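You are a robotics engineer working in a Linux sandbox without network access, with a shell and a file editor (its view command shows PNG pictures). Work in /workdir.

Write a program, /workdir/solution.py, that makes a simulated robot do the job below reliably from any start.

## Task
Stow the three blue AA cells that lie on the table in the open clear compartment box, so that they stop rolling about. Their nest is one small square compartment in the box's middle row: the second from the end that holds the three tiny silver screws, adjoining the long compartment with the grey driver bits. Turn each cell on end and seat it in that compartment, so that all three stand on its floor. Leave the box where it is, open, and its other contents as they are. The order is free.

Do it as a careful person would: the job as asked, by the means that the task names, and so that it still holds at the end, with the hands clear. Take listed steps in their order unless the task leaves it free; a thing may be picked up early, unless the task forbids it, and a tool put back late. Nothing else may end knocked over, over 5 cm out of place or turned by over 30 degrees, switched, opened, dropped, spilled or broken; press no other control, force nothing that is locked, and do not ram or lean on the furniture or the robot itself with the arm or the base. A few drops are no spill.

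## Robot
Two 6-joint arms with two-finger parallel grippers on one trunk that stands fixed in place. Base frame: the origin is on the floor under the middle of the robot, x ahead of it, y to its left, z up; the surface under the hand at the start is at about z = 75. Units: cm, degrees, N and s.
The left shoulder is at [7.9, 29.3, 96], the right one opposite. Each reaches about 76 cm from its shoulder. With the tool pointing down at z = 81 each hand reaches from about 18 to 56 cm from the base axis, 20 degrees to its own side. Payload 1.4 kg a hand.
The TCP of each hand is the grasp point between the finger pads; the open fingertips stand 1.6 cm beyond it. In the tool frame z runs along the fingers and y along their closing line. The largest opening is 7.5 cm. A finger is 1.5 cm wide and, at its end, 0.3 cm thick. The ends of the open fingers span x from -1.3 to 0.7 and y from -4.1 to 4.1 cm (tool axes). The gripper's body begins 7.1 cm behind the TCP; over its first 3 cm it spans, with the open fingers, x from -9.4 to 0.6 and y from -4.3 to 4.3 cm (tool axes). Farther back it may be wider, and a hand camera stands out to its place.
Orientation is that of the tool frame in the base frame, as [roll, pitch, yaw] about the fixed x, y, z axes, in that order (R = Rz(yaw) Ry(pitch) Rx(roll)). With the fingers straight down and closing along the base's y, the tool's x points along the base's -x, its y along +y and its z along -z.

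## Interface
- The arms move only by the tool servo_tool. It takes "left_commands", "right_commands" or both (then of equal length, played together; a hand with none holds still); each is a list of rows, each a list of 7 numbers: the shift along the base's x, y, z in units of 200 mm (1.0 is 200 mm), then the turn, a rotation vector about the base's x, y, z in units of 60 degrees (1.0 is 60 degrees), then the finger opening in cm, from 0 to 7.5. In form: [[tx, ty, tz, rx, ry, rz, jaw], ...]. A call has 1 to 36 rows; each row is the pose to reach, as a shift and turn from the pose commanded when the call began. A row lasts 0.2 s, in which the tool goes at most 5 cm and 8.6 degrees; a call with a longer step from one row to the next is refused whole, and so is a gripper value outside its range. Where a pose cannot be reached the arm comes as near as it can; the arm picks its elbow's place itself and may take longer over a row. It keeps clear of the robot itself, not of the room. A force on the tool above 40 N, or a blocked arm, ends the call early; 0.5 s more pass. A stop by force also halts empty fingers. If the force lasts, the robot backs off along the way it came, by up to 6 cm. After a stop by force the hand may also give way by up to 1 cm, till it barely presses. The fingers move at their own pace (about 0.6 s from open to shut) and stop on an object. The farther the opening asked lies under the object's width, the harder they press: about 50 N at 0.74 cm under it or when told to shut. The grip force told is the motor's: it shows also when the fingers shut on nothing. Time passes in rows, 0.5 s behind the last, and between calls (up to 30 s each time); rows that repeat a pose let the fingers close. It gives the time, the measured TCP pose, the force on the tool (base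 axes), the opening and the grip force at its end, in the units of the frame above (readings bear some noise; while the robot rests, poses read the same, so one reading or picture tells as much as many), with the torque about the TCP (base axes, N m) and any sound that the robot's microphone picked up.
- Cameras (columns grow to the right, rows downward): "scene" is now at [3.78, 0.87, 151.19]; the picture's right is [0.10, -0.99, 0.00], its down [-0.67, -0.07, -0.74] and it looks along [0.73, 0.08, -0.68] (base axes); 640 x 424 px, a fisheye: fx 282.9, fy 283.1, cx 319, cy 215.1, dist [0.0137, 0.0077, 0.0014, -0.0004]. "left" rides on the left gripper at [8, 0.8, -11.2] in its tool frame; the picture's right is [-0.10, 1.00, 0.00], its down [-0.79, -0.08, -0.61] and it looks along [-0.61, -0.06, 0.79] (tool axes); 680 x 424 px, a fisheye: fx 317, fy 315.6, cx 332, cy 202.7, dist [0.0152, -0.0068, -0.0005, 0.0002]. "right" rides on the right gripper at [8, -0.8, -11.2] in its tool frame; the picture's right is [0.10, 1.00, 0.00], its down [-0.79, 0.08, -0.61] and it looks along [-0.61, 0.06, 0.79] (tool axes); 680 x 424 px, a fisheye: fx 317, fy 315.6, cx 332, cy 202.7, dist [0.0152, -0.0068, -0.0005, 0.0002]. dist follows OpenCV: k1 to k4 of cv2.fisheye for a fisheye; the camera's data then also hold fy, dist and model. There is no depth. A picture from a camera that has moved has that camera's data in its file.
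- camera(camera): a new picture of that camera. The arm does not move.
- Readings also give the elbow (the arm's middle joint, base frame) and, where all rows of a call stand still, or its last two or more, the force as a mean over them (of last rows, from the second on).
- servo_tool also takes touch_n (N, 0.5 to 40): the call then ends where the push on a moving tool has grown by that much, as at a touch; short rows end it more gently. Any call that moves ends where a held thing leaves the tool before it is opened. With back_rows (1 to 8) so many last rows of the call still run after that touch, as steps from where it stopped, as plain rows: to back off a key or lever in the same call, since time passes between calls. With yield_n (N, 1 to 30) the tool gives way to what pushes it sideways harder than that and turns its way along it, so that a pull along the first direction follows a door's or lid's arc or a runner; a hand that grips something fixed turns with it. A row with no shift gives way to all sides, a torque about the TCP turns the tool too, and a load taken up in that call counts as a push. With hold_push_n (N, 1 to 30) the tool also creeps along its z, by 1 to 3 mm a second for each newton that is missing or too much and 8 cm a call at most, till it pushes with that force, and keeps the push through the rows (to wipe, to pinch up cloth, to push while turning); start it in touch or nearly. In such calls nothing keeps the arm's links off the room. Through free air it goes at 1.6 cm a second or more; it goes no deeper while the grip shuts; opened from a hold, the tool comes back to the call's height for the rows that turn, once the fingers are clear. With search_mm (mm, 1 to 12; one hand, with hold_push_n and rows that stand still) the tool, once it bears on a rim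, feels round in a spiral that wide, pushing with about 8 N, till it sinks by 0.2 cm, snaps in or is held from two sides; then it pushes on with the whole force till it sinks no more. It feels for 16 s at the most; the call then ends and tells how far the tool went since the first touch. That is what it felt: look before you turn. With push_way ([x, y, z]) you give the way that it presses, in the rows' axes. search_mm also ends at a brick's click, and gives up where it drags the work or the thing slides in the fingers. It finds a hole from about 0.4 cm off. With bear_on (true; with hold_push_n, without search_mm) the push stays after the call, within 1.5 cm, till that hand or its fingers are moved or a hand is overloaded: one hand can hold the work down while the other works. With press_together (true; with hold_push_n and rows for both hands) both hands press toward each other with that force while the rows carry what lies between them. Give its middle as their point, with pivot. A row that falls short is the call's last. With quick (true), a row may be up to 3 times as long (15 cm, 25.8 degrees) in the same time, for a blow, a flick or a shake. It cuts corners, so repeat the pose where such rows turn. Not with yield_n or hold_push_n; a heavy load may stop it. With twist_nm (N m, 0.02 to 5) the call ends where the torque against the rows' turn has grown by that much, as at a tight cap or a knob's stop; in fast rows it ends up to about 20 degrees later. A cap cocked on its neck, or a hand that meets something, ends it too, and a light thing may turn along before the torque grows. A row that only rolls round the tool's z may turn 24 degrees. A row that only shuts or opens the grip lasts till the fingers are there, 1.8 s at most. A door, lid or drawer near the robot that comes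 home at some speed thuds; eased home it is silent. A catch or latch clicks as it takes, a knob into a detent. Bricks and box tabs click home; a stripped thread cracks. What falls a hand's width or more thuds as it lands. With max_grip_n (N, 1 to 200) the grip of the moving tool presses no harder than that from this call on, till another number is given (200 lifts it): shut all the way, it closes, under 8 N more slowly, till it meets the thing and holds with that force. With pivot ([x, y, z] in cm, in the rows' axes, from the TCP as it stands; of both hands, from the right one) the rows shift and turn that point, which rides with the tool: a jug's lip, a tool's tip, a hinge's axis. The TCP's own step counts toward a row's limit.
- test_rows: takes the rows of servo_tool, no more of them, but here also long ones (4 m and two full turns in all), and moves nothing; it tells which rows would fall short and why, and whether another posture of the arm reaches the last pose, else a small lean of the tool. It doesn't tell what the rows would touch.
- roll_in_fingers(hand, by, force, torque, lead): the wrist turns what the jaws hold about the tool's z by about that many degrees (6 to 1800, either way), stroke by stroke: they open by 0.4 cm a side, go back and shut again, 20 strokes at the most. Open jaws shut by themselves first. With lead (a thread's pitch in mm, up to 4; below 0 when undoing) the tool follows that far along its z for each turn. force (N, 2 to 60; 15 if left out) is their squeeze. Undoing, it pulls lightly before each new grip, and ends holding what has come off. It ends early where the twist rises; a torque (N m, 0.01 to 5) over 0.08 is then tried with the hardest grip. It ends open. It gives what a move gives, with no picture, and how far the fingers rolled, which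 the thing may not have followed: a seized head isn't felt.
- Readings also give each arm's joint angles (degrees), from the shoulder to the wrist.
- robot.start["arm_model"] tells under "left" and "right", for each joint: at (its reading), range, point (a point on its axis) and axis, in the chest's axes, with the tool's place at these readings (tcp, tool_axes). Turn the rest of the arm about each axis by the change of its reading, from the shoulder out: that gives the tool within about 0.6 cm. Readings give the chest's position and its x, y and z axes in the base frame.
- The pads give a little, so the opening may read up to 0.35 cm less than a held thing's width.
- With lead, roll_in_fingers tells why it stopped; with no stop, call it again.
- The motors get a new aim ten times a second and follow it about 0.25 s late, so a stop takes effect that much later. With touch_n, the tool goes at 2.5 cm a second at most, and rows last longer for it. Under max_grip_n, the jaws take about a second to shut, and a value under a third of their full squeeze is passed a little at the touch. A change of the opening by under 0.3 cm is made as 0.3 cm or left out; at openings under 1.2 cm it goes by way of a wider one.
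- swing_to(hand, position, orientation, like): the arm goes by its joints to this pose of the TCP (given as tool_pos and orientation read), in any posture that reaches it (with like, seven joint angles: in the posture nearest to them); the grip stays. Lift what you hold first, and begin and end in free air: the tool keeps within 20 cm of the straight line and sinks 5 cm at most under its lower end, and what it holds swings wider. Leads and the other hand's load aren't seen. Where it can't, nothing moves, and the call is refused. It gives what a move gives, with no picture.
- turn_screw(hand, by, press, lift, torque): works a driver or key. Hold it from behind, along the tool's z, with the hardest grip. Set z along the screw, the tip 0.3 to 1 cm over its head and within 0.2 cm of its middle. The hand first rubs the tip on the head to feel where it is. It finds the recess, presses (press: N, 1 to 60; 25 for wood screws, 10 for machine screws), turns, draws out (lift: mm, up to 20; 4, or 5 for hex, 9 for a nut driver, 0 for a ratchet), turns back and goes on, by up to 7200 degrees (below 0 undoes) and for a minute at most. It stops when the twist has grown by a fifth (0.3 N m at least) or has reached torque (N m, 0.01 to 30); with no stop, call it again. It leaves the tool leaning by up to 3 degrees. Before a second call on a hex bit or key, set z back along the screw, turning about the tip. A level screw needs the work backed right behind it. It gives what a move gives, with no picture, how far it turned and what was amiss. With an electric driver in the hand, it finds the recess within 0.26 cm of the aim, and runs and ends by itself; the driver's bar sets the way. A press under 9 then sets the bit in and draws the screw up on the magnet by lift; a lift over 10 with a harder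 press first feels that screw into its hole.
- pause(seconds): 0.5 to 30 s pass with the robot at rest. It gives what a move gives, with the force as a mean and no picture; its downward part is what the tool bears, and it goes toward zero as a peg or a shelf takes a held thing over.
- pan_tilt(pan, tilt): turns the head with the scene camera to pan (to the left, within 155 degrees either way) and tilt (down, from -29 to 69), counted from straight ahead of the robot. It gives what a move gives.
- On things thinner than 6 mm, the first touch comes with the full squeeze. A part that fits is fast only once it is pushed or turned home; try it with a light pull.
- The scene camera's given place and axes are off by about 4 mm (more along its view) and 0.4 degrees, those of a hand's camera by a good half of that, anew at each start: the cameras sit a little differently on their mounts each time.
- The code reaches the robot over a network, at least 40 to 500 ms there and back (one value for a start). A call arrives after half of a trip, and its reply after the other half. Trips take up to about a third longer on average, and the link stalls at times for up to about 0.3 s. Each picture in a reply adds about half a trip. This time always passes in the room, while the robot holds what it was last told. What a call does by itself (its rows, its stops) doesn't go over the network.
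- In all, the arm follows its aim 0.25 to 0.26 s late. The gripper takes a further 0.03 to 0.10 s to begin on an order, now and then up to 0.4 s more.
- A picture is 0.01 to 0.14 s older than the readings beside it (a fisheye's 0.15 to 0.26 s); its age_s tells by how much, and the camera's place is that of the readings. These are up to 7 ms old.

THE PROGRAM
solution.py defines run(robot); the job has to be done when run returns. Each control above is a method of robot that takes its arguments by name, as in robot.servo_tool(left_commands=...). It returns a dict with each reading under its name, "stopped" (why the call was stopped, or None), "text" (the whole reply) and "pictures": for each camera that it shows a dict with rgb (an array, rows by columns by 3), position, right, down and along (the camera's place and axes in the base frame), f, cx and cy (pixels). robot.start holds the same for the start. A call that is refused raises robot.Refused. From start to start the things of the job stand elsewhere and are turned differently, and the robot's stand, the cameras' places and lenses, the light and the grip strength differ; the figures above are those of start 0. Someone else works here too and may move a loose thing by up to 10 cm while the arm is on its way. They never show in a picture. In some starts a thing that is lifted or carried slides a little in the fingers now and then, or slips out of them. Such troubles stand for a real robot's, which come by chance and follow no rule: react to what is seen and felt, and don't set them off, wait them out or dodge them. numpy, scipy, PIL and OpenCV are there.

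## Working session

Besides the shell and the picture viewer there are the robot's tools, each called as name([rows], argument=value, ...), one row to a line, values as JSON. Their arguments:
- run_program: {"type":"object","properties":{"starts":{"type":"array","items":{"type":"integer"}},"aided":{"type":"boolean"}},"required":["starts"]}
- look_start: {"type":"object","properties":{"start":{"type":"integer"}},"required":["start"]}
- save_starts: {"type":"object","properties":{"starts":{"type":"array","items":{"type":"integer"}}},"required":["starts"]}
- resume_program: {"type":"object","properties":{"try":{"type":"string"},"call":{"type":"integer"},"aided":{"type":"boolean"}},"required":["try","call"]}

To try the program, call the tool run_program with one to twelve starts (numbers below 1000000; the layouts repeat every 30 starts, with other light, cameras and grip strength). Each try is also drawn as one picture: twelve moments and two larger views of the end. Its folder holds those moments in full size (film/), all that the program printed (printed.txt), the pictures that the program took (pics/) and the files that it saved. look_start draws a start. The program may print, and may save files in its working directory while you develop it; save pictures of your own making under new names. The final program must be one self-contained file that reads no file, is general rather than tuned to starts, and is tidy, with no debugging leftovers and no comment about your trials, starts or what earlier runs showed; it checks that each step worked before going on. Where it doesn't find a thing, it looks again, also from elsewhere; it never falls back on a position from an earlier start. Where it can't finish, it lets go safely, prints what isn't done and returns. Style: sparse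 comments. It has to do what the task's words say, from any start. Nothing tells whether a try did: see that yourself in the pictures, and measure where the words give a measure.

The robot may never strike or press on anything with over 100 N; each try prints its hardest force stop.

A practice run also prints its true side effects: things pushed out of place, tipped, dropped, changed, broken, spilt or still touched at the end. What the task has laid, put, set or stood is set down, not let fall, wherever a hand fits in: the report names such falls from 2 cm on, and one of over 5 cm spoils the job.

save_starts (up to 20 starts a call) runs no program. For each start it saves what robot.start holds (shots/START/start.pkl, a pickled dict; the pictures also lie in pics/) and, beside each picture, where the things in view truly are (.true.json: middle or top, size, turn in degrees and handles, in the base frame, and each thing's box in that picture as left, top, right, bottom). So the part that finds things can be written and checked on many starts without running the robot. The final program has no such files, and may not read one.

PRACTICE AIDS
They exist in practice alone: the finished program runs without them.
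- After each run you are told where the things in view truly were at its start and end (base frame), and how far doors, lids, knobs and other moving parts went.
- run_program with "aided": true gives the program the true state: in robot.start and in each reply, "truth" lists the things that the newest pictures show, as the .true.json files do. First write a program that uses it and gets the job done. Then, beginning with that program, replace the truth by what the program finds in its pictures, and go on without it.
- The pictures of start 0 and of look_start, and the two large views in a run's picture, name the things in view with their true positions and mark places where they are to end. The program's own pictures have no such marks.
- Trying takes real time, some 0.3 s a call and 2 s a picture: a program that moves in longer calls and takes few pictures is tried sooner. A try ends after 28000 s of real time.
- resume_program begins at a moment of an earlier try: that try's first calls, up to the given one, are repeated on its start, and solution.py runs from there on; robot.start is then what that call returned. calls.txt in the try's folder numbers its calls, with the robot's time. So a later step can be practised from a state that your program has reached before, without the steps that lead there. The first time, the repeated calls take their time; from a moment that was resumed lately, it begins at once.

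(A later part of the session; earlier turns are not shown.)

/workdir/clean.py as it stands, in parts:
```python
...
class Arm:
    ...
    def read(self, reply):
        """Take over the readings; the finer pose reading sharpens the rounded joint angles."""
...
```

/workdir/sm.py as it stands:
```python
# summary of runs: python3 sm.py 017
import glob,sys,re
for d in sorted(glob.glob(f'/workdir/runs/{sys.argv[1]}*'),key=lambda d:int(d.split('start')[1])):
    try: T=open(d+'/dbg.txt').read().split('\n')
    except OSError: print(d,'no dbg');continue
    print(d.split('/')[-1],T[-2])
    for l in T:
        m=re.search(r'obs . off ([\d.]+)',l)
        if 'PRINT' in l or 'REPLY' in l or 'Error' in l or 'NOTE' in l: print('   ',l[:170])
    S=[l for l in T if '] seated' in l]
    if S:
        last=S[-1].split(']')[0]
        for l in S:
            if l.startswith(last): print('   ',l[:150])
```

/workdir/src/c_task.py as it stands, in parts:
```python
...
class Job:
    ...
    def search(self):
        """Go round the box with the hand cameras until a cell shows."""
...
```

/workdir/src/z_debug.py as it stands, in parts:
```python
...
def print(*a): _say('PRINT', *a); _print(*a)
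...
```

run_program(starts=[16,17,18,19,20,21,22,23], aided=true)

```text
start 16: the program ran to its end; ended at 462 s after 281 calls; force stops 0; side effects: none; picture: runs/020_start16/film.png
truly, at the start (base frame, cm): aa battery middle [43.2, 8.3, 75.7], turned -112.0 degrees; spare compartment top [47.9, -16.6, 75.2], turned 90.0 degrees; aa battery middle [52.6, -42.8, 75.7], turned 43.0 degrees; aa battery middle [42.8, 15.6, 75.7], turned -134.0 degrees; nylon wing screw middle [40.7, -2.2, 75.5], turned -90.0 degrees; nylon wing screw middle [40.5, -3.1, 75.5], turned 90.0 degrees; nylon wing screw middle [40.7, -4.0, 75.5], turned -90.0 degrees; nylon wing screw middle [40.5, -4.9, 75.5], turned 90.0 degrees; bit holder middle [40.9, -15.1, 75.6], turned 88.0 degrees; flat driver bit middle [42.1, -17.4, 75.5], turned -90.0 degrees; cross driver bit middle [42.1, -16.4, 75.5], turned -92.0 degrees; steel bolt middle [40.8, -6.3, 75.4], turned 89.0 degrees; brass bolt middle [41.1, -7.2, 75.4], turned -88.0 degrees; steel bolt middle [40.7, -7.8, 75.4], turned 94.0 degrees; steel bolt middle [40.8, -9.3, 75.4], turned 96.0 degrees; steel bolt middle [40.5, -8.9, 75.4], turned -83.0 degrees
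truly, at the end (base frame, cm): aa battery middle [48.0, -15.5, 77.7], turned 164.0 degrees; spare compartment top [48.0, -16.6, 75.2], turned 90.0 degrees; aa battery middle [46.9, -17.6, 77.7], turned 164.0 degrees; aa battery middle [48.9, -17.6, 77.7], turned 164.0 degrees; flat driver bit middle [42.1, -17.4, 75.5], turned -90.0 degrees; cross driver bit middle [42.1, -16.4, 75.5], turned -92.0 degrees; bit holder middle [41.0, -15.1, 75.6], turned 88.0 degrees; rudder middle [63.4, 50.7, 90.6], turned to 0.0 degrees (shut 0.0, open 25.0); elevator middle [64.1, 50.9, 84.2], turned to -0.0 degrees (shut 0.0, open 25.0); servo lead hank middle [54.6, -20.2, 76.7], turned 90.0 degrees; black screw middle [42.5, -10.7, 75.5], turned 83.0 degrees; steel bolt middle [40.8, -9.3, 75.4], turned 96.0 degrees; steel bolt middle [40.5, -8.9, 75.4], turned -83.0 degrees; steel bolt middle [40.7, -7.8, 75.4], turned 94.0 degrees; compartment box middle [46.8, -10.0, 76.9], turned 90.0 degrees; brass bolt middle [41.1, -7.2, 75.4], turned -88.0 degrees
truly, parts that move: rudder turns from 0 (shut) to 25 (open) degrees: 0 at the start, 0 to 0 on the way, 0 at the end; elevator turns from 0 (shut) to 25 (open) degrees: -0 at the start, -0 to -0 on the way, -0 at the end; servo tester power button slides from 0 (shut) to 2 (open) mm: -0 at the start, -0 to -0 on the way, -0 at the end; servo tester knob turns from -120 (shut) to 120 (open) degrees: -120 at the start, -120 to -120 on the way, -120 at the end; kitchen scale tare button slides from 0 (shut) to 2 (open) mm: -0 at the start, -0 to -0 on the way, -0 at the end; compartment box lid turns from 0 (shut) to 181 (open) degrees: 181 at the start, 181 to 181 on the way, 181 at the end
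Setback: there is no way to carry the cell
seated 3

start 17: the program ran to its end; ended at 415 s after 260 calls; force stops 0; side effects: none; picture: runs/020_start17/film.png
truly, at the start (base frame, cm): aa battery middle [43.0, 29.0, 75.7], turned -171.0 degrees; spare compartment top [42.9, -11.6, 75.2], turned 90.0 degrees; aa battery middle [52.0, -21.8, 75.7], turned -29.0 degrees; aa battery middle [34.9, 26.4, 75.7], turned -179.0 degrees; bit holder middle [35.9, -10.1, 75.6], turned 88.0 degrees; steel bolt middle [35.8, -4.3, 75.4], turned 96.0 degrees; steel bolt middle [35.5, -3.9, 75.4], turned -83.0 degrees; steel bolt middle [35.7, -2.8, 75.4], turned 94.0 degrees; black screw middle [37.4, -5.7, 75.5], turned 83.0 degrees; cross driver bit middle [37.1, -11.4, 75.5], turned -92.0 degrees; flat driver bit middle [37.1, -12.4, 75.5], turned -90.0 degrees; steel bolt middle [35.8, -1.3, 75.4], turned 89.0 degrees; brass bolt middle [36.1, -2.2, 75.4], turned -88.0 degrees; nylon wing screw middle [35.5, 0.1, 75.5], turned 90.0 degrees; nylon wing screw middle [35.7, 1.0, 75.5], turned -90.0 degrees; nylon wing screw middle [35.5, 1.9, 75.5], turned 90.0 degrees
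truly, at the end (base frame, cm): aa battery middle [42.9, -10.8, 77.7], turned 145.0 degrees; spare compartment top [42.9, -11.6, 75.2], turned 90.0 degrees; aa battery middle [41.8, -12.6, 77.7], turned 164.0 degrees; aa battery middle [44.0, -12.5, 77.7], turned 164.0 degrees; rudder middle [58.4, 55.7, 90.6], turned to 0.0 degrees (shut 0.0, open 25.0); elevator middle [59.1, 55.9, 84.2], turned to -0.0 degrees (shut 0.0, open 25.0); flat driver bit middle [37.1, -12.3, 75.5], turned -90.0 degrees; cross driver bit middle [37.1, -11.4, 75.5], turned -92.0 degrees; pliers middle [60.8, -46.7, 75.8], turned -118.0 degrees; bit holder middle [35.9, -10.1, 75.6], turned 88.0 degrees; servo lead hank middle [49.6, -15.1, 76.7], turned 90.0 degrees; tail wheel middle [60.8, 55.6, 76.3], turned to -0.0 degrees (shut 0.0, open 360.0)
truly, parts that move: rudder turns from 0 (shut) to 25 (open) degrees: 0 at the start, 0 to 0 on the way, 0 at the end; elevator turns from 0 (shut) to 25 (open) degrees: -0 at the start, -0 to -0 on the way, -0 at the end; tail wheel turns from 0 (shut) to 360 (open) degrees: -0 at the start, -0 to -0 on the way, -0 at the end; compartment box lid turns from 0 (shut) to 181 (open) degrees: 181 at the start, 181 to 181 on the way, 181 at the end; left box catch turns from 0 (shut) to 80 (open) degrees: 80 at the start, 80 to 80 on the way, 80 at the end
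seated 3

start 18: the program ran to its end; ended at 440 s after 269 calls; force stops 0; side effects: none; picture: runs/020_start18/film.png
truly, at the start (base frame, cm): aa battery middle [51.6, 15.0, 75.7], turned -67.0 degrees; spare compartment top [52.9, -16.6, 75.2], turned 90.0 degrees; aa battery middle [48.8, -26.4, 75.7], turned 178.0 degrees; aa battery middle [41.4, 9.6, 75.7], turned -39.0 degrees; bit holder middle [45.9, -15.1, 75.6], turned 88.0 degrees; flat driver bit middle [47.1, -17.4, 75.5], turned -90.0 degrees; cross driver bit middle [47.1, -16.4, 75.5], turned -92.0 degrees; compartment box middle [51.8, -10.0, 76.9], turned 90.0 degrees; servo lead hank middle [59.6, -20.2, 76.7], turned 90.0 degrees; servo lead hank middle [59.6, -13.9, 76.4], turned 90.0 degrees; servo lead hank middle [59.6, -6.0, 76.4], turned 90.0 degrees; rudder middle [68.4, 50.7, 90.6], turned to 0.0 degrees (shut 0.0, open 25.0)
truly, at the end (base frame, cm): aa battery middle [53.1, -15.9, 77.7], turned 164.0 degrees; spare compartment top [53.0, -16.6, 75.2], turned 90.0 degrees; aa battery middle [52.0, -17.5, 77.7], turned 164.0 degrees; flat driver bit middle [47.1, -17.4, 75.5], turned -90.0 degrees; cross driver bit middle [47.1, -16.4, 75.5], turned -92.0 degrees; bit holder middle [46.0, -15.1, 75.6], turned 88.0 degrees; rudder middle [68.4, 50.7, 90.6], turned to 0.0 degrees (shut 0.0, open 25.0); servo lead hank middle [59.6, -20.2, 76.7], turned 90.0 degrees; elevator middle [69.1, 50.9, 84.2], turned to -0.0 degrees (shut 0.0, open 25.0)
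truly, parts that move: rudder turns from 0 (shut) to 25 (open) degrees: 0 at the start, 0 to 0 on the way, 0 at the end; elevator turns from 0 (shut) to 25 (open) degrees: -0 at the start, -0 to -0 on the way, -0 at the end; compartment box lid turns from 0 (shut) to 181 (open) degrees: 181 at the start, 181 to 181 on the way, 181 at the end; kitchen scale tare button slides from 0 (shut) to 2 (open) mm: -0 at the start, -0 to -0 on the way, -0 at the end; servo tester power button slides from 0 (shut) to 2 (open) mm: -0 at the start, -0 to -0 on the way, -0 at the end; servo tester knob turns from -120 (shut) to 120 (open) degrees: -120 at the start, -120 to -120 on the way, -120 at the end
seated 3

start 19: the program ran to its end; ended at 595 s after 329 calls; force stops 0; side effects: none; picture: runs/020_start19/film.png
truly, at the start (base frame, cm): aa battery middle [50.1, 29.9, 75.7], turned -71.0 degrees; spare compartment top [48.0, -6.6, 75.2], turned 90.0 degrees; aa battery middle [36.3, -22.8, 75.7], turned 7.0 degrees; aa battery middle [42.6, 32.0, 75.7], turned -2.0 degrees; bit holder middle [40.9, -5.1, 75.6], turned 88.0 degrees; steel bolt middle [40.8, 0.7, 75.4], turned 96.0 degrees; steel bolt middle [40.5, 1.1, 75.4], turned -83.0 degrees; steel bolt middle [40.7, 2.2, 75.4], turned 94.0 degrees; cross driver bit middle [42.1, -6.4, 75.5], turned -92.0 degrees; steel bolt middle [40.8, 3.7, 75.4], turned 89.0 degrees; flat driver bit middle [42.1, -7.4, 75.5], turned -90.0 degrees; nylon wing screw middle [40.5, 5.1, 75.5], turned 90.0 degrees; nylon wing screw middle [40.7, 6.0, 75.5], turned -90.0 degrees; compartment box middle [46.8, 0.0, 76.9], turned 90.0 degrees; servo lead hank middle [54.6, -3.9, 76.4], turned 90.0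 degrees; servo lead hank middle [54.6, -10.1, 76.7], turned 90.0 degrees
truly, at the end (base frame, cm): aa battery middle [49.0, -7.6, 77.7], turned 164.0 degrees; spare compartment top [48.0, -6.6, 75.2], turned 90.0 degrees; aa battery middle [47.1, -7.3, 77.7], turned 164.0 degrees; aa battery middle [48.0, -5.6, 77.7], turned 174.0 degrees; hex nut middle [39.6, 11.6, 75.4], turned 130.0 degrees; hex nut middle [39.6, 9.9, 75.4], turned 107.0 degrees; rudder middle [63.4, 60.7, 90.6], turned to 0.0 degrees (shut 0.0, open 25.0); nylon wing screw middle [40.7, 7.8, 75.5], turned -90.0 degrees; nylon wing screw middle [40.5, 6.9, 75.5], turned 90.0 degrees; nylon wing screw middle [40.7, 6.0, 75.5], turned -90.0 degrees; elevator middle [64.1, 60.9, 84.2], turned to -0.0 degrees (shut 0.0, open 25.0); nylon wing screw middle [40.5, 5.1, 75.5], turned 90.0 degrees; flat driver bit middle [42.1, -7.4, 75.5], turned -90.0 degrees; pliers middle [65.8, -41.7, 75.8], turned -118.0 degrees
truly, parts that move: rudder turns from 0 (shut) to 25 (open) degrees: 0 at the start, 0 to 0 on the way, 0 at the end; elevator turns from 0 (shut) to 25 (open) degrees: -0 at the start, -0 to -0 on the way, -0 at the end; compartment box lid turns from 0 (shut) to 181 (open) degrees: 181 at the start, 181 to 181 on the way, 181 at the end
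Setback: the right arm stopped: stopped in row 3 (right hand): the held thing left the tool; the commanded pose is now the measured one
Setback: the cell is not where it was
seated 3

start 20: the program ran to its end; ended at 495 s after 278 calls; force stops 0; side effects: none; picture: runs/020_start20/film.png
truly, at the start (base frame, cm): aa battery middle [43.8, 8.4, 75.7], turned 151.0 degrees; spare compartment top [47.9, -16.6, 75.2], turned 90.0 degrees; aa battery middle [50.3, -35.2, 75.7], turned -127.0 degrees; aa battery middle [38.0, 23.0, 75.7], turned -167.0 degrees; bit holder middle [40.9, -15.1, 75.6], turned 88.0 degrees; cross driver bit middle [42.1, -16.4, 75.5], turned -92.0 degrees; flat driver bit middle [42.1, -17.4, 75.5], turned -90.0 degrees; steel bolt middle [40.8, -9.3, 75.4], turned 96.0 degrees; black screw middle [42.4, -10.7, 75.5], turned 83.0 degrees; steel bolt middle [40.5, -8.9, 75.4], turned -83.0 degrees; steel bolt middle [40.7, -7.8, 75.4], turned 94.0 degrees; brass bolt middle [41.1, -7.2, 75.4], turned -88.0 degrees; steel bolt middle [40.8, -6.3, 75.4], turned 89.0 degrees; compartment box middle [46.8, -10.0, 76.9], turned 90.0 degrees; nylon wing screw middle [40.5, -4.9, 75.5], turned 90.0 degrees; nylon wing screw middle [40.7, -4.0, 75.5], turned -90.0 degrees
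truly, at the end (base frame, cm): aa battery middle [48.9, -17.4, 77.7], turned 164.0 degrees; spare compartment top [48.0, -16.6, 75.2], turned 90.0 degrees; aa battery middle [47.0, -17.6, 77.7], turned 164.0 degrees; aa battery middle [48.1, -15.9, 77.7], turned 137.0 degrees; flat driver bit middle [42.1, -17.4, 75.5], turned -90.0 degrees; rudder middle [63.4, 50.7, 90.6], turned to 0.0 degrees (shut 0.0, open 25.0); cross driver bit middle [42.1, -16.4, 75.5], turned -92.0 degrees; bit holder middle [41.0, -15.1, 75.7], turned 88.0 degrees; elevator middle [64.1, 50.9, 84.2], turned to -0.0 degrees (shut 0.0, open 25.0); servo lead hank middle [54.6, -20.2, 76.7], turned 90.0 degrees; black screw middle [42.5, -10.7, 75.5], turned 83.0 degrees; steel bolt middle [40.8, -9.3, 75.5], turned 96.0 degrees; steel bolt middle [40.5, -8.9, 75.5], turned -83.0 degrees; steel bolt middle [40.7, -7.8, 75.5], turned 94.0 degrees; compartment box middle [46.8, -10.0, 76.9], turned 90.0 degrees; tail wheel middle [65.8, 50.6, 76.3], turned to -0.0 degrees (shut 0.0, open 360.0)
truly, parts that move: rudder turns from 0 (shut) to 25 (open) degrees: 0 at the start, 0 to 0 on the way, 0 at the end; elevator turns from 0 (shut) to 25 (open) degrees: -0 at the start, -0 to -0 on the way, -0 at the end; tail wheel turns from 0 (shut) to 360 (open) degrees: -0 at the start, -0 to -0 on the way, -0 at the end
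seated 3

start 21: the program ran to its end; ended at 410 s after 271 calls; force stops 0; side effects: none; picture: runs/020_start21/film.png
truly, at the start (base frame, cm): aa battery middle [43.3, 15.1, 75.7], turned 161.0 degrees; spare compartment top [47.9, -16.6, 75.2], turned 90.0 degrees; aa battery middle [47.1, -27.2, 75.7], turned -76.0 degrees; aa battery middle [36.2, 20.2, 75.7], turned -129.0 degrees; bit holder middle [40.9, -15.1, 75.6], turned 88.0 degrees; flat driver bit middle [42.1, -17.4, 75.5], turned -90.0 degrees; cross driver bit middle [42.1, -16.4, 75.5], turned -92.0 degrees; black screw middle [42.4, -10.7, 75.5], turned 83.0 degrees; steel bolt middle [40.8, -9.3, 75.4], turned 96.0 degrees; steel bolt middle [40.5, -8.9, 75.4], turned -83.0 degrees; steel bolt middle [40.7, -7.8, 75.4], turned 94.0 degrees; brass bolt middle [41.1, -7.2, 75.4], turned -88.0 degrees; steel bolt middle [40.8, -6.3, 75.4], turned 89.0 degrees; compartment box middle [46.8, -10.0, 76.9], turned 90.0 degrees; nylon wing screw middle [40.5, -4.9, 75.5], turned 90.0 degrees; nylon wing screw middle [40.7, -4.0, 75.5], turned -90.0 degrees
truly, at the end (base frame, cm): aa battery middle [49.0, -17.6, 77.7], turned 164.0 degrees; spare compartment top [48.0, -16.6, 75.2], turned 90.0 degrees; aa battery middle [47.1, -17.5, 77.7], turned 164.0 degrees; aa battery middle [48.2, -15.9, 77.7], turned 164.0 degrees; flat driver bit middle [42.1, -17.4, 75.5], turned -90.0 degrees; rudder middle [63.4, 50.7, 90.6], turned to 0.0 degrees (shut 0.0, open 25.0); cross driver bit middle [42.1, -16.4, 75.5], turned -92.0 degrees; bit holder middle [40.9, -15.1, 75.6], turned 88.0 degrees; elevator middle [64.1, 50.9, 84.2], turned to -0.0 degrees (shut 0.0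, open 25.0); black screw middle [40.0, -12.2, 75.5], turned 44.0 degrees; servo lead hank middle [54.6, -20.2, 76.7], turned 90.0 degrees; black screw middle [42.5, -10.7, 75.5], turned 83.0 degrees; steel bolt middle [40.8, -9.3, 75.4], turned 96.0 degrees; steel bolt middle [40.5, -8.9, 75.4], turned -83.0 degrees; steel bolt middle [40.7, -7.8, 75.4], turned 94.0 degrees; tail wheel middle [65.8, 50.6, 76.3], turned to -0.0 degrees (shut 0.0, open 360.0)
truly, parts that move: rudder turns from 0 (shut) to 25 (open) degrees: 0 at the start, 0 to 0 on the way, 0 at the end; elevator turns from 0 (shut) to 25 (open) degrees: -0 at the start, -0 to -0 on the way, -0 at the end; tail wheel turns from 0 (shut) to 360 (open) degrees: -0 at the start, -0 to -0 on the way, -0 at the end
seated 3

start 22: the program ran to its end; ended at 429 s after 261 calls; force stops 0; side effects: none; picture: runs/020_start22/film.png
truly, at the start (base frame, cm): aa battery middle [48.0, 22.1, 75.7], turned -95.0 degrees; spare compartment top [42.9, -11.6, 75.2], turned 90.0 degrees; aa battery middle [47.4, -22.0, 75.7], turned 136.0 degrees; aa battery middle [28.9, 29.6, 75.7], turned -115.0 degrees; bit holder middle [35.9, -10.1, 75.6], turned 88.0 degrees; steel bolt middle [35.8, -4.3, 75.4], turned 96.0 degrees; steel bolt middle [35.5, -3.9, 75.4], turned -83.0 degrees; cross driver bit middle [37.1, -11.4, 75.5], turned -92.0 degrees; flat driver bit middle [37.1, -12.4, 75.5], turned -90.0 degrees; steel bolt middle [35.7, -2.8, 75.4], turned 94.0 degrees; steel bolt middle [35.8, -1.3, 75.4], turned 89.0 degrees; nylon wing screw middle [35.5, 0.1, 75.5], turned 90.0 degrees; nylon wing screw middle [35.7, 1.0, 75.5], turned -90.0 degrees; nylon wing screw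 middle [35.5, 1.9, 75.5], turned 90.0 degrees; nylon wing screw middle [35.7, 2.8, 75.5], turned -90.0 degrees; compartment box middle [41.8, -5.0, 76.9], turned 90.0 degrees
truly, at the end (base frame, cm): aa battery middle [43.9, -12.4, 77.7], turned 164.0 degrees; spare compartment top [43.0, -11.6, 75.2], turned 90.0 degrees; aa battery middle [42.1, -12.5, 77.7], turned 164.0 degrees; aa battery middle [42.9, -10.7, 77.7], turned 164.0 degrees; rudder middle [58.4, 55.7, 90.6], turned to 0.0 degrees (shut 0.0, open 25.0); elevator middle [59.1, 55.9, 84.2], turned to -0.0 degrees (shut 0.0, open 25.0); flat driver bit middle [37.1, -12.4, 75.5], turned -90.0 degrees; cross driver bit middle [37.1, -11.4, 75.5], turned -92.0 degrees; bit holder middle [36.0, -10.1, 75.6], turned 88.0 degrees; pliers middle [60.8, -46.7, 75.8], turned -118.0 degrees; servo lead hank middle [49.6, -15.2, 76.7], turned 90.0 degrees; tail wheel middle [60.8, 55.6, 76.3], turned to -0.0 degrees (shut 0.0, open 360.0); steel bolt middle [35.8, -4.3, 75.4], turned 96.0 degrees
truly, parts that move: rudder turns from 0 (shut) to 25 (open) degrees: 0 at the start, 0 to 0 on the way, 0 at the end; elevator turns from 0 (shut) to 25 (open) degrees: -0 at the start, -0 to -0 on the way, -0 at the end; tail wheel turns from 0 (shut) to 360 (open) degrees: -0 at the start, -0 to -0 on the way, -0 at the end; compartment box lid turns from 0 (shut) to 181 (open) degrees: 181 at the start, 181 to 181 on the way, 181 at the end; left box catch turns from 0 (shut) to 80 (open) degrees: 80 at the start, 80 to 80 on the way, 80 at the end
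seated 3

start 23: the program ran to its end; ended at 466 s after 268 calls; force stops 0; side effects: none; picture: runs/020_start23/film.png
truly, at the start (base frame, cm): aa battery middle [42.6, 22.6, 75.7], turned -25.0 degrees; spare compartment top [42.9, -11.6, 75.2], turned 90.0 degrees; aa battery middle [38.3, -27.5, 75.7], turned 161.0 degrees; aa battery middle [32.9, 30.0, 75.7], turned -173.0 degrees; black screw middle [35.0, -7.2, 75.5], turned 44.0 degrees; bit holder middle [35.9, -10.1, 75.6], turned 88.0 degrees; steel bolt middle [35.8, -4.3, 75.4], turned 96.0 degrees; steel bolt middle [35.5, -3.9, 75.4], turned -83.0 degrees; steel bolt middle [35.7, -2.8, 75.4], turned 94.0 degrees; cross driver bit middle [37.1, -11.4, 75.5], turned -92.0 degrees; flat driver bit middle [37.1, -12.4, 75.5], turned -90.0 degrees; steel bolt middle [35.8, -1.3, 75.4], turned 89.0 degrees; brass bolt middle [36.1, -2.2, 75.4], turned -88.0 degrees; nylon wing screw middle [35.7, 2.8, 75.5], turned -90.0 degrees; nylon wing screw middle [35.5, 0.1, 75.5], turned 90.0 degrees; nylon wing screw middle [35.5, 1.9, 75.5], turned 90.0 degrees
truly, at the end (base frame, cm): aa battery middle [44.0, -12.6, 77.7], turned 164.0 degrees; spare compartment top [43.0, -11.6, 75.2], turned 90.0 degrees; aa battery middle [41.9, -12.5, 77.7], turned 164.0 degrees; aa battery middle [43.0, -10.4, 77.7], turned 164.0 degrees; rudder middle [58.4, 55.7, 90.6], turned to 0.0 degrees (shut 0.0, open 25.0); elevator middle [59.1, 55.9, 84.2], turned to -0.0 degrees (shut 0.0, open 25.0); flat driver bit middle [37.1, -12.4, 75.5], turned -90.0 degrees; cross driver bit middle [37.1, -11.4, 75.5], turned -92.0 degrees; bit holder middle [36.0, -10.1, 75.7], turned 88.0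 degrees; pliers middle [60.8, -46.7, 75.8], turned -118.0 degrees; servo lead hank middle [49.6, -15.1, 76.7], turned 90.0 degrees; tail wheel middle [60.8, 55.6, 76.3], turned to -0.0 degrees (shut 0.0, open 360.0)
truly, parts that move: rudder turns from 0 (shut) to 25 (open) degrees: 0 at the start, 0 to 0 on the way, 0 at the end; elevator turns from 0 (shut) to 25 (open) degrees: -0 at the start, -0 to -0 on the way, -0 at the end; tail wheel turns from 0 (shut) to 360 (open) degrees: -0 at the start, -0 to -0 on the way, -0 at the end; compartment box lid turns from 0 (shut) to 181 (open) degrees: 181 at the start, 181 to 181 on the way, 181 at the end; left box catch turns from 0 (shut) to 80 (open) degrees: 80 at the start, 80 to 80 on the way, 80 at the end
seated 3
```

```bash
cd /workdir && python3 sm.py 020 && python3 st.py 020; grep -n -B8 -A14 "PRINT" runs/020_start16/dbg.txt | cut -c1-190; echo ------; grep -n -B10 -A14 "PRINT" runs/020_start19/dbg.txt | cut -c1-190
```

```text
020_start16 [281 462s] end cpu 17
    [124 221s] PRINT Setback: there is no way to carry the cell
    [278 456s] seated [-1.03 -1.08] moved [ 0.1  -0.02] score 0.91 err [0.07 0.   0.  ] yaw 164.0 tilt 90
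    [278 456s] seated [ 0.85 -1.04] moved [-0.06 -0.02] score 0.82 err [-0.05  0.04  0.  ] yaw 164.0 tilt 90
    [278 456s] seated [0.04 1.05] moved [-0.14 -0.06] score 0.79 err [0.04 0.03 0.  ] yaw 164.0 tilt 90
020_start17 [260 415s] end cpu 16
    [257 409s] seated [-1.16 -0.98] moved [0.02 0.06] score 0.90 err [0.04 0.1  0.  ] yaw 164.0 tilt 90
    [257 409s] seated [ 1.   -0.99] moved [-0.06  0.02] score 0.79 err [ 0.   -0.01  0.  ] yaw 164.0 tilt 90
    [257 409s] seated [-0.04  0.75] moved [-0.26 -0.22] score 0.80 err [0.06 0.03 0.  ] yaw 145.0 tilt 90
020_start18 [269 440s] end cpu 15
    [266 434s] seated [-0.9  -0.93] moved [ 0.1  -0.02] score 0.91 err [0.1  0.05 0.  ] yaw 164.0 tilt 90
    [266 434s] seated [ 1.19 -0.98] moved [0.02 0.06] score 0.79 err [-0.01  0.1   0.  ] yaw 164.0 tilt 90
    [266 434s] seated [0.14 0.68] moved [ 0.06 -0.3 ] score 0.84 err [0.04 0.06 0.  ] yaw 164.0 tilt 90
020_start19 [329 595s] end cpu 21
    [270 503s] REPLY stopped in row 3 (right hand): the held thing left the tool; the commanded pose is now the measured one []
    [270 503s] PRINT Setback: the right arm stopped: stopped in row 3 (right hand): the held thing left the tool; the commanded pose is now the measured one
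    [279 519s] PRINT Setback: the cell is not where it was
    [326 588s] seated [-0.81 -0.76] moved [ 0.06 -0.02] score 0.81 err [0.09 0.02 0.  ] yaw 164.0 tilt 90
    [326 588s] seated [ 1.02 -1.09] moved [-0.06 -0.06] score 0.77 err [ 0.02 -0.01  0.  ] yaw 164.0 tilt 90
    [326 588s] seated [0.03 1.04] moved [-0.02 -0.02] score 0.67 err [0.03 0.12 0.  ] yaw 174.0 tilt 90
020_start20 [278 495s] end cpu 15
    [275 488s] seated [-0.93 -0.98] moved [ 0.14 -0.02] score 0.94 err [0.07 0.1  0.  ] yaw 164.0 tilt 90
    [275 488s] seated [ 0.87 -0.75] moved [-0.1  0.1] score 0.79 err [-0.03  0.13  0.  ] yaw 164.0 tilt 90
    [275 488s] seated [0.18 0.69] moved [ 0.1  -0.18] score 0.65 err [0.08 0.07 0.  ] yaw 137.0 tilt 90
020_start21 [271 410s] end cpu 15
    [268 404s] seated [-0.85 -0.87] moved [0.14 0.02] score 0.90 err [0.05 0.11 0.  ] yaw 164.0 tilt 90
    [268 404s] seated [ 0.98 -0.95] moved [-0.1   0.06] score 0.80 err [-0.02  0.13  0.  ] yaw 164.0 tilt 90
    [268 404s] seated [0.18 0.75] moved [ 0.06 -0.06] score 0.81 err [-0.02  0.13  0.  ] yaw 164.0 tilt 90
020_start22 [261 429s] end cpu 15
    [258 423s] seated [-0.81 -0.92] moved [ 0.14 -0.02] score 0.93 err [0.09 0.06 0.  ] yaw 164.0 tilt 90
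    [258 423s] seated [ 0.93 -0.88] moved [-0.02 -0.1 ] score 0.87 err [ 0.03 -0.    0.  ] yaw 164.0 tilt 90
    [258 423s] seated [-0.12  0.85] moved [-0.1  -0.22] score 0.86 err [-0.02  0.03  0.  ] yaw 164.0 tilt 90
020_start23 [268 466s] end cpu 18
    [265 460s] seated [-0.99 -0.93] moved [0.06 0.06] score 0.90 err [0.11 0.05 0.  ] yaw 164.0 tilt 90
    [265 460s] seated [ 0.95 -1.09] moved [0.02 0.02] score 0.83 err [-0.05 -0.01  0.  ] yaw 164.0 tilt 90
    [265 460s] seated [-0.04  1.12] moved [-0.14  0.18] score 0.92 err [-0.04  0.    0.  ] yaw 164.0 tilt 90
020_start16 [29 61s] obs r off 8.9 loc [ 10.79 -25.5   75.71] yaw 42 lean 90 mis 0.19 ev 1.3 err [-0.21 -0.    0.01] yaw 43.0 tilt 127
020_start19 [220 397s] obs l off 9.1 loc [-7.91 17.3  75.67] yaw 87 lean 90 mis 0.10 ev 2.8 err [-0.01 -0.2  -0.03] yaw 89.0 tilt 72
020_start19 [287 533s] obs r off 6.8 loc [  0.95 -15.87  77.49] yaw -180 lean 0 mis 0.21 ev 0.0 err [ 0.05  0.13 -0.01] yaw 60.0 tilt 90
020_start20 [245 454s] held [0.77 0.   3.16] d [-0.03  0.   -0.  ] tilt 18.9 loc [  1.22 -16.08  82.08] yaw 88 lean 1 mis 0.31 ev 0.0 err [ 0.02  0.42 -0.02] yaw 
020_start21 [241 381s] held [0.72 0.01 2.8 ] d [-0.12  0.01 -0.23] tilt 18.5 loc [  1.22 -16.26  82.32] yaw 87 lean 2 mis 0.40 ev 0.0 err [0.12 0.24 0.12] yaw 118
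020_start23 [188 324s] obs l off 15.1 loc [-8.67 34.71 75.69] yaw -174 lean 90 mis 0.09 ev 2.1 err [ 0.23 -0.29 -0.01] yaw -173.0 tilt 0
020_start23 [190 327s] obs l off 14.8 loc [-6.71 43.77 75.67] yaw -105 lean 90 mis 0.06 ev 1.8 err [ 0.29 -0.63 -0.03] yaw -104.0 tilt 139
020_start23 [192 330s] obs l off 0.2 loc [-6.86 43.72 75.66] yaw -105 lean 90 mis 0.07 ev 3.2 err [ 0.14 -0.68 -0.04] yaw -104.0 tilt 139
020_start23 [194 334s] obs l off 0.1 loc [-6.87 43.77 75.63] yaw -105 lean 90 mis 0.07 ev 5.2 err [ 0.13 -0.63 -0.07] yaw -104.0 tilt 139
020_start23 [238 432s] held [0.6  0.   2.93] d [-0.08  0.   -0.15] tilt 18.2 loc [  1.04 -16.08  82.29] yaw 85 lean 1 mis 0.37 ev 0.0 err [-0.06  0.42  0.09] yaw 
held d,mis,err,tilt
 [[-0.13  0.   -0.23  0.05 -0.18 -0.08 -0.25 89.  ]
 [-0.1   0.   -0.17  0.05 -0.05  0.01 -0.18 89.  ]
 [-0.03  0.01  0.01  0.09  0.05  0.14 -0.05 90.  ]
 [ 0.05  0.04  0.21  0.27  0.12  0.38  0.11 91.  ]
 [ 0.12  0.05  0.22  0.4   0.14  0.48  0.13 92.  ]]
obs lying
 [[90.    0.06 -0.34 -0.68 -0.11]
 [90.    0.06 -0.03 -0.43 -0.09]
 [90.    0.08  0.11 -0.09 -0.03]
 [90.    0.12  0.32  0.27 -0.01]
 [90.    0.19  0.45  0.36  0.01]] 
standing
 [[ 0.    0.07 -0.02  0.1  -0.02]
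 [ 0.    0.07 -0.01  0.13 -0.02]
 [ 0.    0.11  0.04  0.18 -0.01]
 [ 0.    0.21  0.09  0.36 -0.01]
 [ 0.    0.21  0.13  0.4  -0.01]]
lay [[-0.1, -0.09, -0.0, 0.16, 0.24], [-0.24, -0.13, 0.02, 0.11, 0.22], [-0.32, -0.26, -0.07, 0.14, 0.23]]
stand [[-0.01, 0.01, 0.12, 0.25, 0.31], [-0.13, -0.05, 0.03, 0.15, 0.16], [-0.41, -0.16, 0.24, 1.15, 1.27]]
seat [[-0.03, -0.02, 0.07, 0.23, 0.24], [-0.09, -0.07, 0.04, 0.19, 0.24], [-0.12, -0.12, -0.02, 0.13, 0.23]]
creep [[-0.16, -0.13, -0.06, 0.04, 0.05], [-0.1, -0.09, -0.02, 0.11, 0.13], [-0.31, -0.18, 0.02, 0.11, 0.13], [66.0, 67.45, 91.5, 103.85, 105.0]]
39-[103 178s] carry l [-12.9    4.    75.71] yaw 210 tilt 0 held [-0.17 -0.    1.17]
40-[112 196s] down [ 0.1   0.08 -0.06]
41-[113 198s] grip 4.5 4.49 tip [-12.08   4.39  75.2 ]
42-[119 211s]   fix 0.88 [ 0.17 -0.03  0.03] [-0.32  0.17 -0.1 ]
43-[119 211s] obs r off 0.4 loc [-12.62   4.21  75.71] yaw 28 lean 90 mis 0.14 ev 3.7 err [0.08 0.11 0.01] yaw 29.0 tilt 9
44-[121 217s]   fix 0.74 [-0.13  0.   -0.14] [ 0.38 -0.04  0.34]
45-[124 221s] grip 0 1.29 tip [-13.35   3.63  75.11]
46-[124 221s] carry r [ -6.   -20.    75.71] yaw -90 tilt -47 held [-0.51  0.    1.79]
47:[124 221s] PRINT Setback: there is no way to carry the cell
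48-[132 229s] down [0.22 0.16 0.03]
49-[133 230s] grip 2.29 2.28 tip [-13.1    3.81  75.15]
50-[140 240s] survey [46.08 -9.37  0.  ] 0.5 [array([-3.63, 25.12]), array([-11.46,   4.41])]
51-[142 245s]   fix 0.73 [ 0.22 -0.21 -0.22] [-0.46  0.29 -0.25]
52-[142 245s] obs l off 10.9 loc [-3.96 25.24 75.65] yaw -133 lean 90 mis 0.12 ev 1.1 err [ 0.04 -0.36 -0.05] yaw -134.0 tilt 0
53-[144 251s]   fix 0.52 [0. 0. 0.] [0. 0. 0.]
54-[144 251s] obs l off 0.5 loc [-3.58 25.25 75.63] yaw -135 lean 90 mis 0.07 ev 3.1 err [ 0.42 -0.35 -0.07] yaw -134.0 tilt 0
55-[147 256s] grip 0 1.32 tip [-3.03 25.9  75.03]
56-[147 256s] carry l [-12.9   16.    75.71] yaw 45 tilt 0 held [-0.25 -0.    1.1 ]
57-[156 273s] down [ 0.14 -0.05 -0.04]
58-[157 274s] grip 4.5 4.49 tip [-13.35  15.35  75.17]
59-[163 287s]   fix 0.91 [ 0.23 -0.21  0.02] [-0.17  0.02  0.01]
60-[163 287s] obs r off 0.5 loc [-13.13  16.3   75.68] yaw 45 lean 90 mis 0.10 ev 5.0 err [ 0.07 -0.1  -0.02] yaw 45.0 tilt 23
61-[165 292s]   fix 0.88 [-0.01  0.09  0.09] [ 0.03  0.13 -0.01]
------
98-[249 453s] carry r [  0.   -19.5   75.71] yaw -90 tilt -47 held [-0.3  0.   1.8]
99-[257 474s] down [0.31 0.08 0.26]
100-[258 475s] grip 4.5 4.49 tip [  0.32 -18.95  78.56]
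101-[259 477s] plan [0.3  0.85] [-0.    0.95] (np.float64(80.5), 20)
102-[261 482s]   fix 0.90 [ 0.02  0.01 -0.06] [ 0.07 -0.03 -0.03]
103-[261 482s] obs r off 0.2 loc [  0.48 -19.51  77.48] yaw -180 lean 0 mis 0.19 ev 1.0 err [-0.02  0.19 -0.02] yaw 54.0 tilt 90
104-[265 489s] grip 0 1.29 tip [  0.16 -19.53  78.94]
105-[269 500s]   fix 0.76 [ 0.07 -0.05 -0.04] [-0.1  -0.2   0.17]
106-[269 500s] held [0.77 0.01 3.15] d [-0.02  0.01  0.02] tilt 19.1 loc [  1.15 -16.4   82.09] yaw 95 lean 1 mis 0.12 ev 0.0 err [ 0.05  0.3  -0.11] yaw 155.0 tilt 90
107-[270 503s] REPLY stopped in row 3 (right hand): the held thing left the tool; the commanded pose is now the measured one []
108:[270 503s] PRINT Setback: the right arm stopped: stopped in row 3 (right hand): the held thing left the tool; the commanded pose is now the measured one
109-[271 504s] grip 1.0 0.99 tip [  1.22 -13.69  84.34]
110-[277 514s] survey [46.74  0.63  0.  ] 0.5 [array([  0.48, -19.51]), array([  1.83, -16.31])]
111-[279 519s]   fix 0.93 [-0.14  0.08  0.08] [ 0.1  -0.05 -0.19]
112:[279 519s] PRINT Setback: the cell is not where it was
113-[285 528s] survey [46.74  0.63  0.  ] 0.5 [array([  1.62, -16.29])]
114-[287 533s]   fix 0.92 [-0.   -0.02 -0.05] [-0.01  0.01 -0.02]
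115-[287 533s] obs r off 6.8 loc [  0.95 -15.87  77.49] yaw -180 lean 0 mis 0.21 ev 0.0 err [ 0.05  0.13 -0.01] yaw 60.0 tilt 90
116-[289 537s]   fix 0.86 [ 0.06  0.01 -0.05] [-0.22 -0.04  0.12]
117-[289 537s] obs r off 0.1 loc [  0.91 -15.8   77.49] yaw -180 lean 0 mis 0.21 ev 1.0 err [ 0.01  0.2  -0.01] yaw 60.0 tilt 90
118-[289 537s] plan [0.3  0.85] [-0.    0.95] (np.float64(80.5), 20)
119-[291 541s]   fix 0.93 [ 0.02 -0.03  0.05] [ 0.1  -0.14 -0.1 ]
120-[291 541s] obs r off 0.1 loc [  0.93 -15.87  77.48] yaw -180 lean 0 mis 0.12 ev 1.0 err [ 0.03  0.13 -0.02] yaw 60.0 tilt 90
121-[294 546s] grip 0 1.29 tip [  0.59 -15.99  78.91]
122-[297 555s]   fix 0.74 [ 0.06 -0.02 -0.04] [-0.22  0.03  0.21]
123-[297 555s] held [ 0.74 -0.    3.01] d [-0.08 -0.   -0.11] tilt 18.6 loc [  1.09 -16.33  82.18] yaw 88 lean 1 mis 0.07 ev 0.0 err [-0.01  0.17 -0.02] yaw 65.0 tilt 90
124-[300 560s]   fix 0.88 [ 0.01 -0.04  0.07] [-0.24  0.09 -0.01]
125-[300 560s] held [0.73 0.   3.  ] d [-0.09  0.   -0.11] tilt 18.1 loc [ 1.47 -5.92 83.35] yaw 102 lean 0 mis 0.07 ev 0.0 err [ 0.07  0.08 -0.05] yaw -91.0 tilt 91
126-[302 561s]   fix 0.89 [-0.02  0.   -0.01] [-0.02 -0.07 -0.  ]
```

View /workdir/runs/020_start18/film.png

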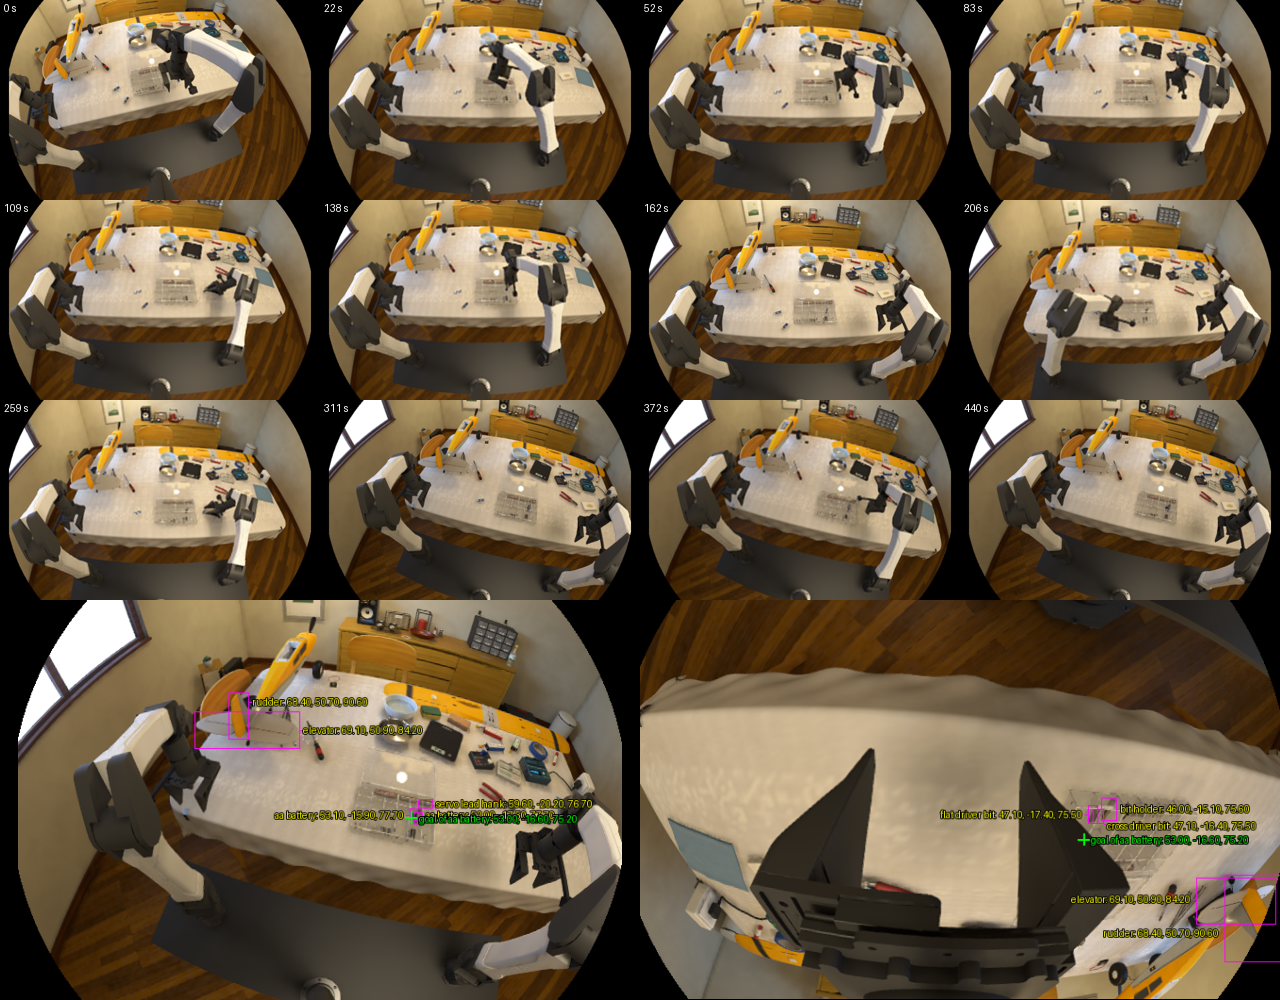

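```bash
cd /workdir && for f in runs/01[5-9]*/dbg.txt runs/020*/dbg.txt; do python3 - $f <<'E'
import sys,re
T=open(sys.argv[1]).read().split('\n')
for i,l in enumerate(T):
    m=re.search(r'down \[(.*?)\]',l)
    if m and abs(float(m[1].split()[2]))>0.5:
        print(sys.argv[1]); print('\n'.join(x[:170] for x in T[i-2:i+6] if 'fix' not in x and 'plan' not in x))
E
done
```

```text
runs/015_start6/dbg.txt
[30 71s] grip 0 1.3 tip [ -8.91 -19.35  75.1 ]
[30 71s] carry r [  0.   -19.5   75.71] yaw -90 tilt -47 held [-0.38 -0.    1.79]
[37 90s] down [0.1  0.07 0.55]
[38 92s] grip 4.5 4.5 tip [  0.09 -18.88  78.91]
[41 99s] obs r off 0.2 loc [  0.01 -19.54  77.48] yaw -180 lean 0 mis 0.17 ev 0.0 err [ 0.01  0.16 -0.02] yaw 98.0 tilt 90
[46 107s] grip 0 1.3 tip [ -0.31 -19.49  78.99]
runs/015_start8/dbg.txt
[224 448s] grip 0 1.28 tip [-13.53  15.11  75.12]
[224 448s] carry r [ -6.   -27.    75.71] yaw 90 tilt -47 held [-0.47  0.    1.81]
[230 467s] down [ 0.08 -0.11  0.74]
[231 468s] grip 4.5 4.48 tip [ -5.93 -27.71  79.18]
[234 475s] obs r off 0.7 loc [ -6.27 -26.56  77.48] yaw -180 lean 0 mis 0.07 ev 0.0 err [-0.27  0.74 -0.02] yaw 140.0 tilt 90
[237 480s] grip 0 1.28 tip [ -6.25 -26.91  78.89]
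runs/018_start10/dbg.txt
[213 398s] grip 0 1.29 tip [-13.18  15.36  75.15]
[213 398s] carry r [ -6.   -27.    75.71] yaw 90 tilt -47 held [-0.34  0.    1.78]
[218 414s] down [0.22 0.11 1.25]
[219 416s] grip 4.5 4.49 tip [ -5.79 -27.42  79.58]
[222 421s] obs r off 0.6 loc [ -5.9  -26.31  77.49] yaw -180 lean 0 mis 0.11 ev 1.0 err [-0.2   0.49 -0.01] yaw -102.0 tilt 90
[225 426s] grip 0 1.29 tip [ -6.04 -26.66  78.9 ]
runs/018_start7/dbg.txt
[116 222s] grip 0 1.3 tip [ 6.79 25.45 75.13]
[116 222s] carry l [-12.9   12.    75.71] yaw 75 tilt 0 held [-0.21 -0.    1.18]
[126 238s] down [ 0.05 -0.02 -0.63]
[127 239s] grip 4.5 4.49 tip [-13.08  11.21  74.67]
[133 254s] obs r off 0.3 loc [-12.61  12.08  75.65] yaw 75 lean 90 mis 0.08 ev 6.9 err [ 0.09 -0.12 -0.05] yaw 75.0 tilt 23
[141 268s] grip 0 1.28 tip [-12.9   11.22  75.1 ]
runs/019_start5/dbg.txt
[125 208s] grip 0 1.29 tip [-13.09  15.22  75.16]
[125 208s] carry r [  0.   -19.5   75.71] yaw -90 tilt -47 held [-0.28 -0.    1.83]
[132 227s] down [-0.03  0.02  0.52]
[133 228s] grip 4.5 4.49 tip [ -0.05 -19.03  78.85]
[136 235s] obs r off 0.6 loc [ -0.58 -19.77  77.47] yaw -180 lean 0 mis 0.16 ev 1.0 err [ 0.02  0.13 -0.03] yaw 97.0 tilt 90
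[140 240s] grip 0 1.29 tip [ -0.91 -19.84  78.77]
runs/020_start17/dbg.txt
[138 226s] grip 0 1.25 tip [-13.47   7.34  75.22]
[138 226s] carry r [ -6.   -27.    75.71] yaw 90 tilt -47 held [-0.35  0.    1.87]
[143 242s] down [0.25 0.05 1.21]
[144 243s] grip 4.5 4.49 tip [ -5.74 -27.42  79.61]
[147 250s] obs r off 0.4 loc [ -5.67 -26.54  77.48] yaw -180 lean 0 mis 0.09 ev 1.0 err [ 0.13  0.36 -0.02] yaw -56.0 tilt 90
[150 254s] grip 0 1.29 tip [ -6.02 -26.44  78.91]
runs/020_start17/dbg.txt
[213 343s] grip 0 1.29 tip [-13.76  15.01  75.06]
[213 343s] carry r [ -6.   -27.    75.71] yaw 90 tilt -47 held [-0.49 -0.    1.85]
[219 360s] down [-0.01 -0.    0.8 ]
[220 361s] grip 4.5 4.49 tip [ -6.01 -27.57  79.28]
[223 368s] obs r off 0.3 loc [ -5.92 -26.67  77.48] yaw -180 lean 0 mis 0.09 ev 1.0 err [ 0.08  0.33 -0.02] yaw -59.0 tilt 90
[226 373s] grip 0 1.29 tip [ -6.34 -26.53  78.87]
runs/020_start22/dbg.txt
[137 234s] grip 0 1.27 tip [-12.95  15.53  75.15]
[137 234s] carry r [ -6.   -27.    75.71] yaw 90 tilt -47 held [-0.33  0.    1.76]
[142 250s] down [0.22 0.06 1.27]
[143 251s] grip 4.5 4.48 tip [ -5.77 -27.46  79.58]
[146 257s] obs r off 0.4 loc [ -5.54 -26.58  77.49] yaw -180 lean 0 mis 0.07 ev 1.0 err [ 0.06  0.32 -0.01] yaw -6.0 tilt 90
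[151 263s] grip 0 1.29 tip [ -5.71 -26.78  79.14]
runs/020_start22/dbg.txt
[213 352s] grip 0 1.29 tip [-13.2    3.38  75.21]
[213 352s] carry r [  0.   -19.5   75.71] yaw -90 tilt -47 held [-0.39 -0.    1.87]
[221 374s] down [0.11 0.04 0.52]
[222 376s] grip 4.5 4.48 tip [  0.07 -18.97  78.97]
[225 382s] obs r off 0.3 loc [  0.07 -19.72  77.49] yaw -180 lean 0 mis 0.11 ev 1.0 err [ 0.07  0.18 -0.01] yaw 81.0 tilt 90
[228 387s] grip 0 1.29 tip [ -0.44 -19.69  78.93]
runs/020_start23/dbg.txt
[138 249s] grip 0 1.3 tip [-13.44  15.33  75.16]
[138 249s] carry r [ -6.   -27.    75.71] yaw 90 tilt -47 held [-0.36  0.    1.79]
[143 266s] down [ 0.11 -0.02  0.92]
[144 267s] grip 4.5 4.5 tip [ -5.89 -27.53  79.24]
[147 274s] obs r off 0.4 loc [ -5.72 -26.6   77.49] yaw -180 lean 0 mis 0.07 ev 1.0 err [ 0.08  0.4  -0.01] yaw -63.0 tilt 90
[152 281s] grip 0 1.28 tip [ -6.02 -26.61  78.91]
runs/020_start23/dbg.txt
[221 390s] grip 0 1.3 tip [-13.62   7.31  75.13]
[221 390s] carry r [ -6.   -27.    75.71] yaw 90 tilt -47 held [-0.46  0.    1.83]
[227 407s] down [ 0.01 -0.13  0.81]
[228 408s] grip 4.5 4.48 tip [ -5.97 -27.69  79.27]
[231 415s] obs r off 0.3 loc [ -6.15 -26.95  77.49] yaw -180 lean 0 mis 0.13 ev 1.0 err [ 0.05  0.35 -0.01] yaw 68.0 tilt 90
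[234 420s] grip 0 1.3 tip [ -6.64 -27.05  78.79]
```

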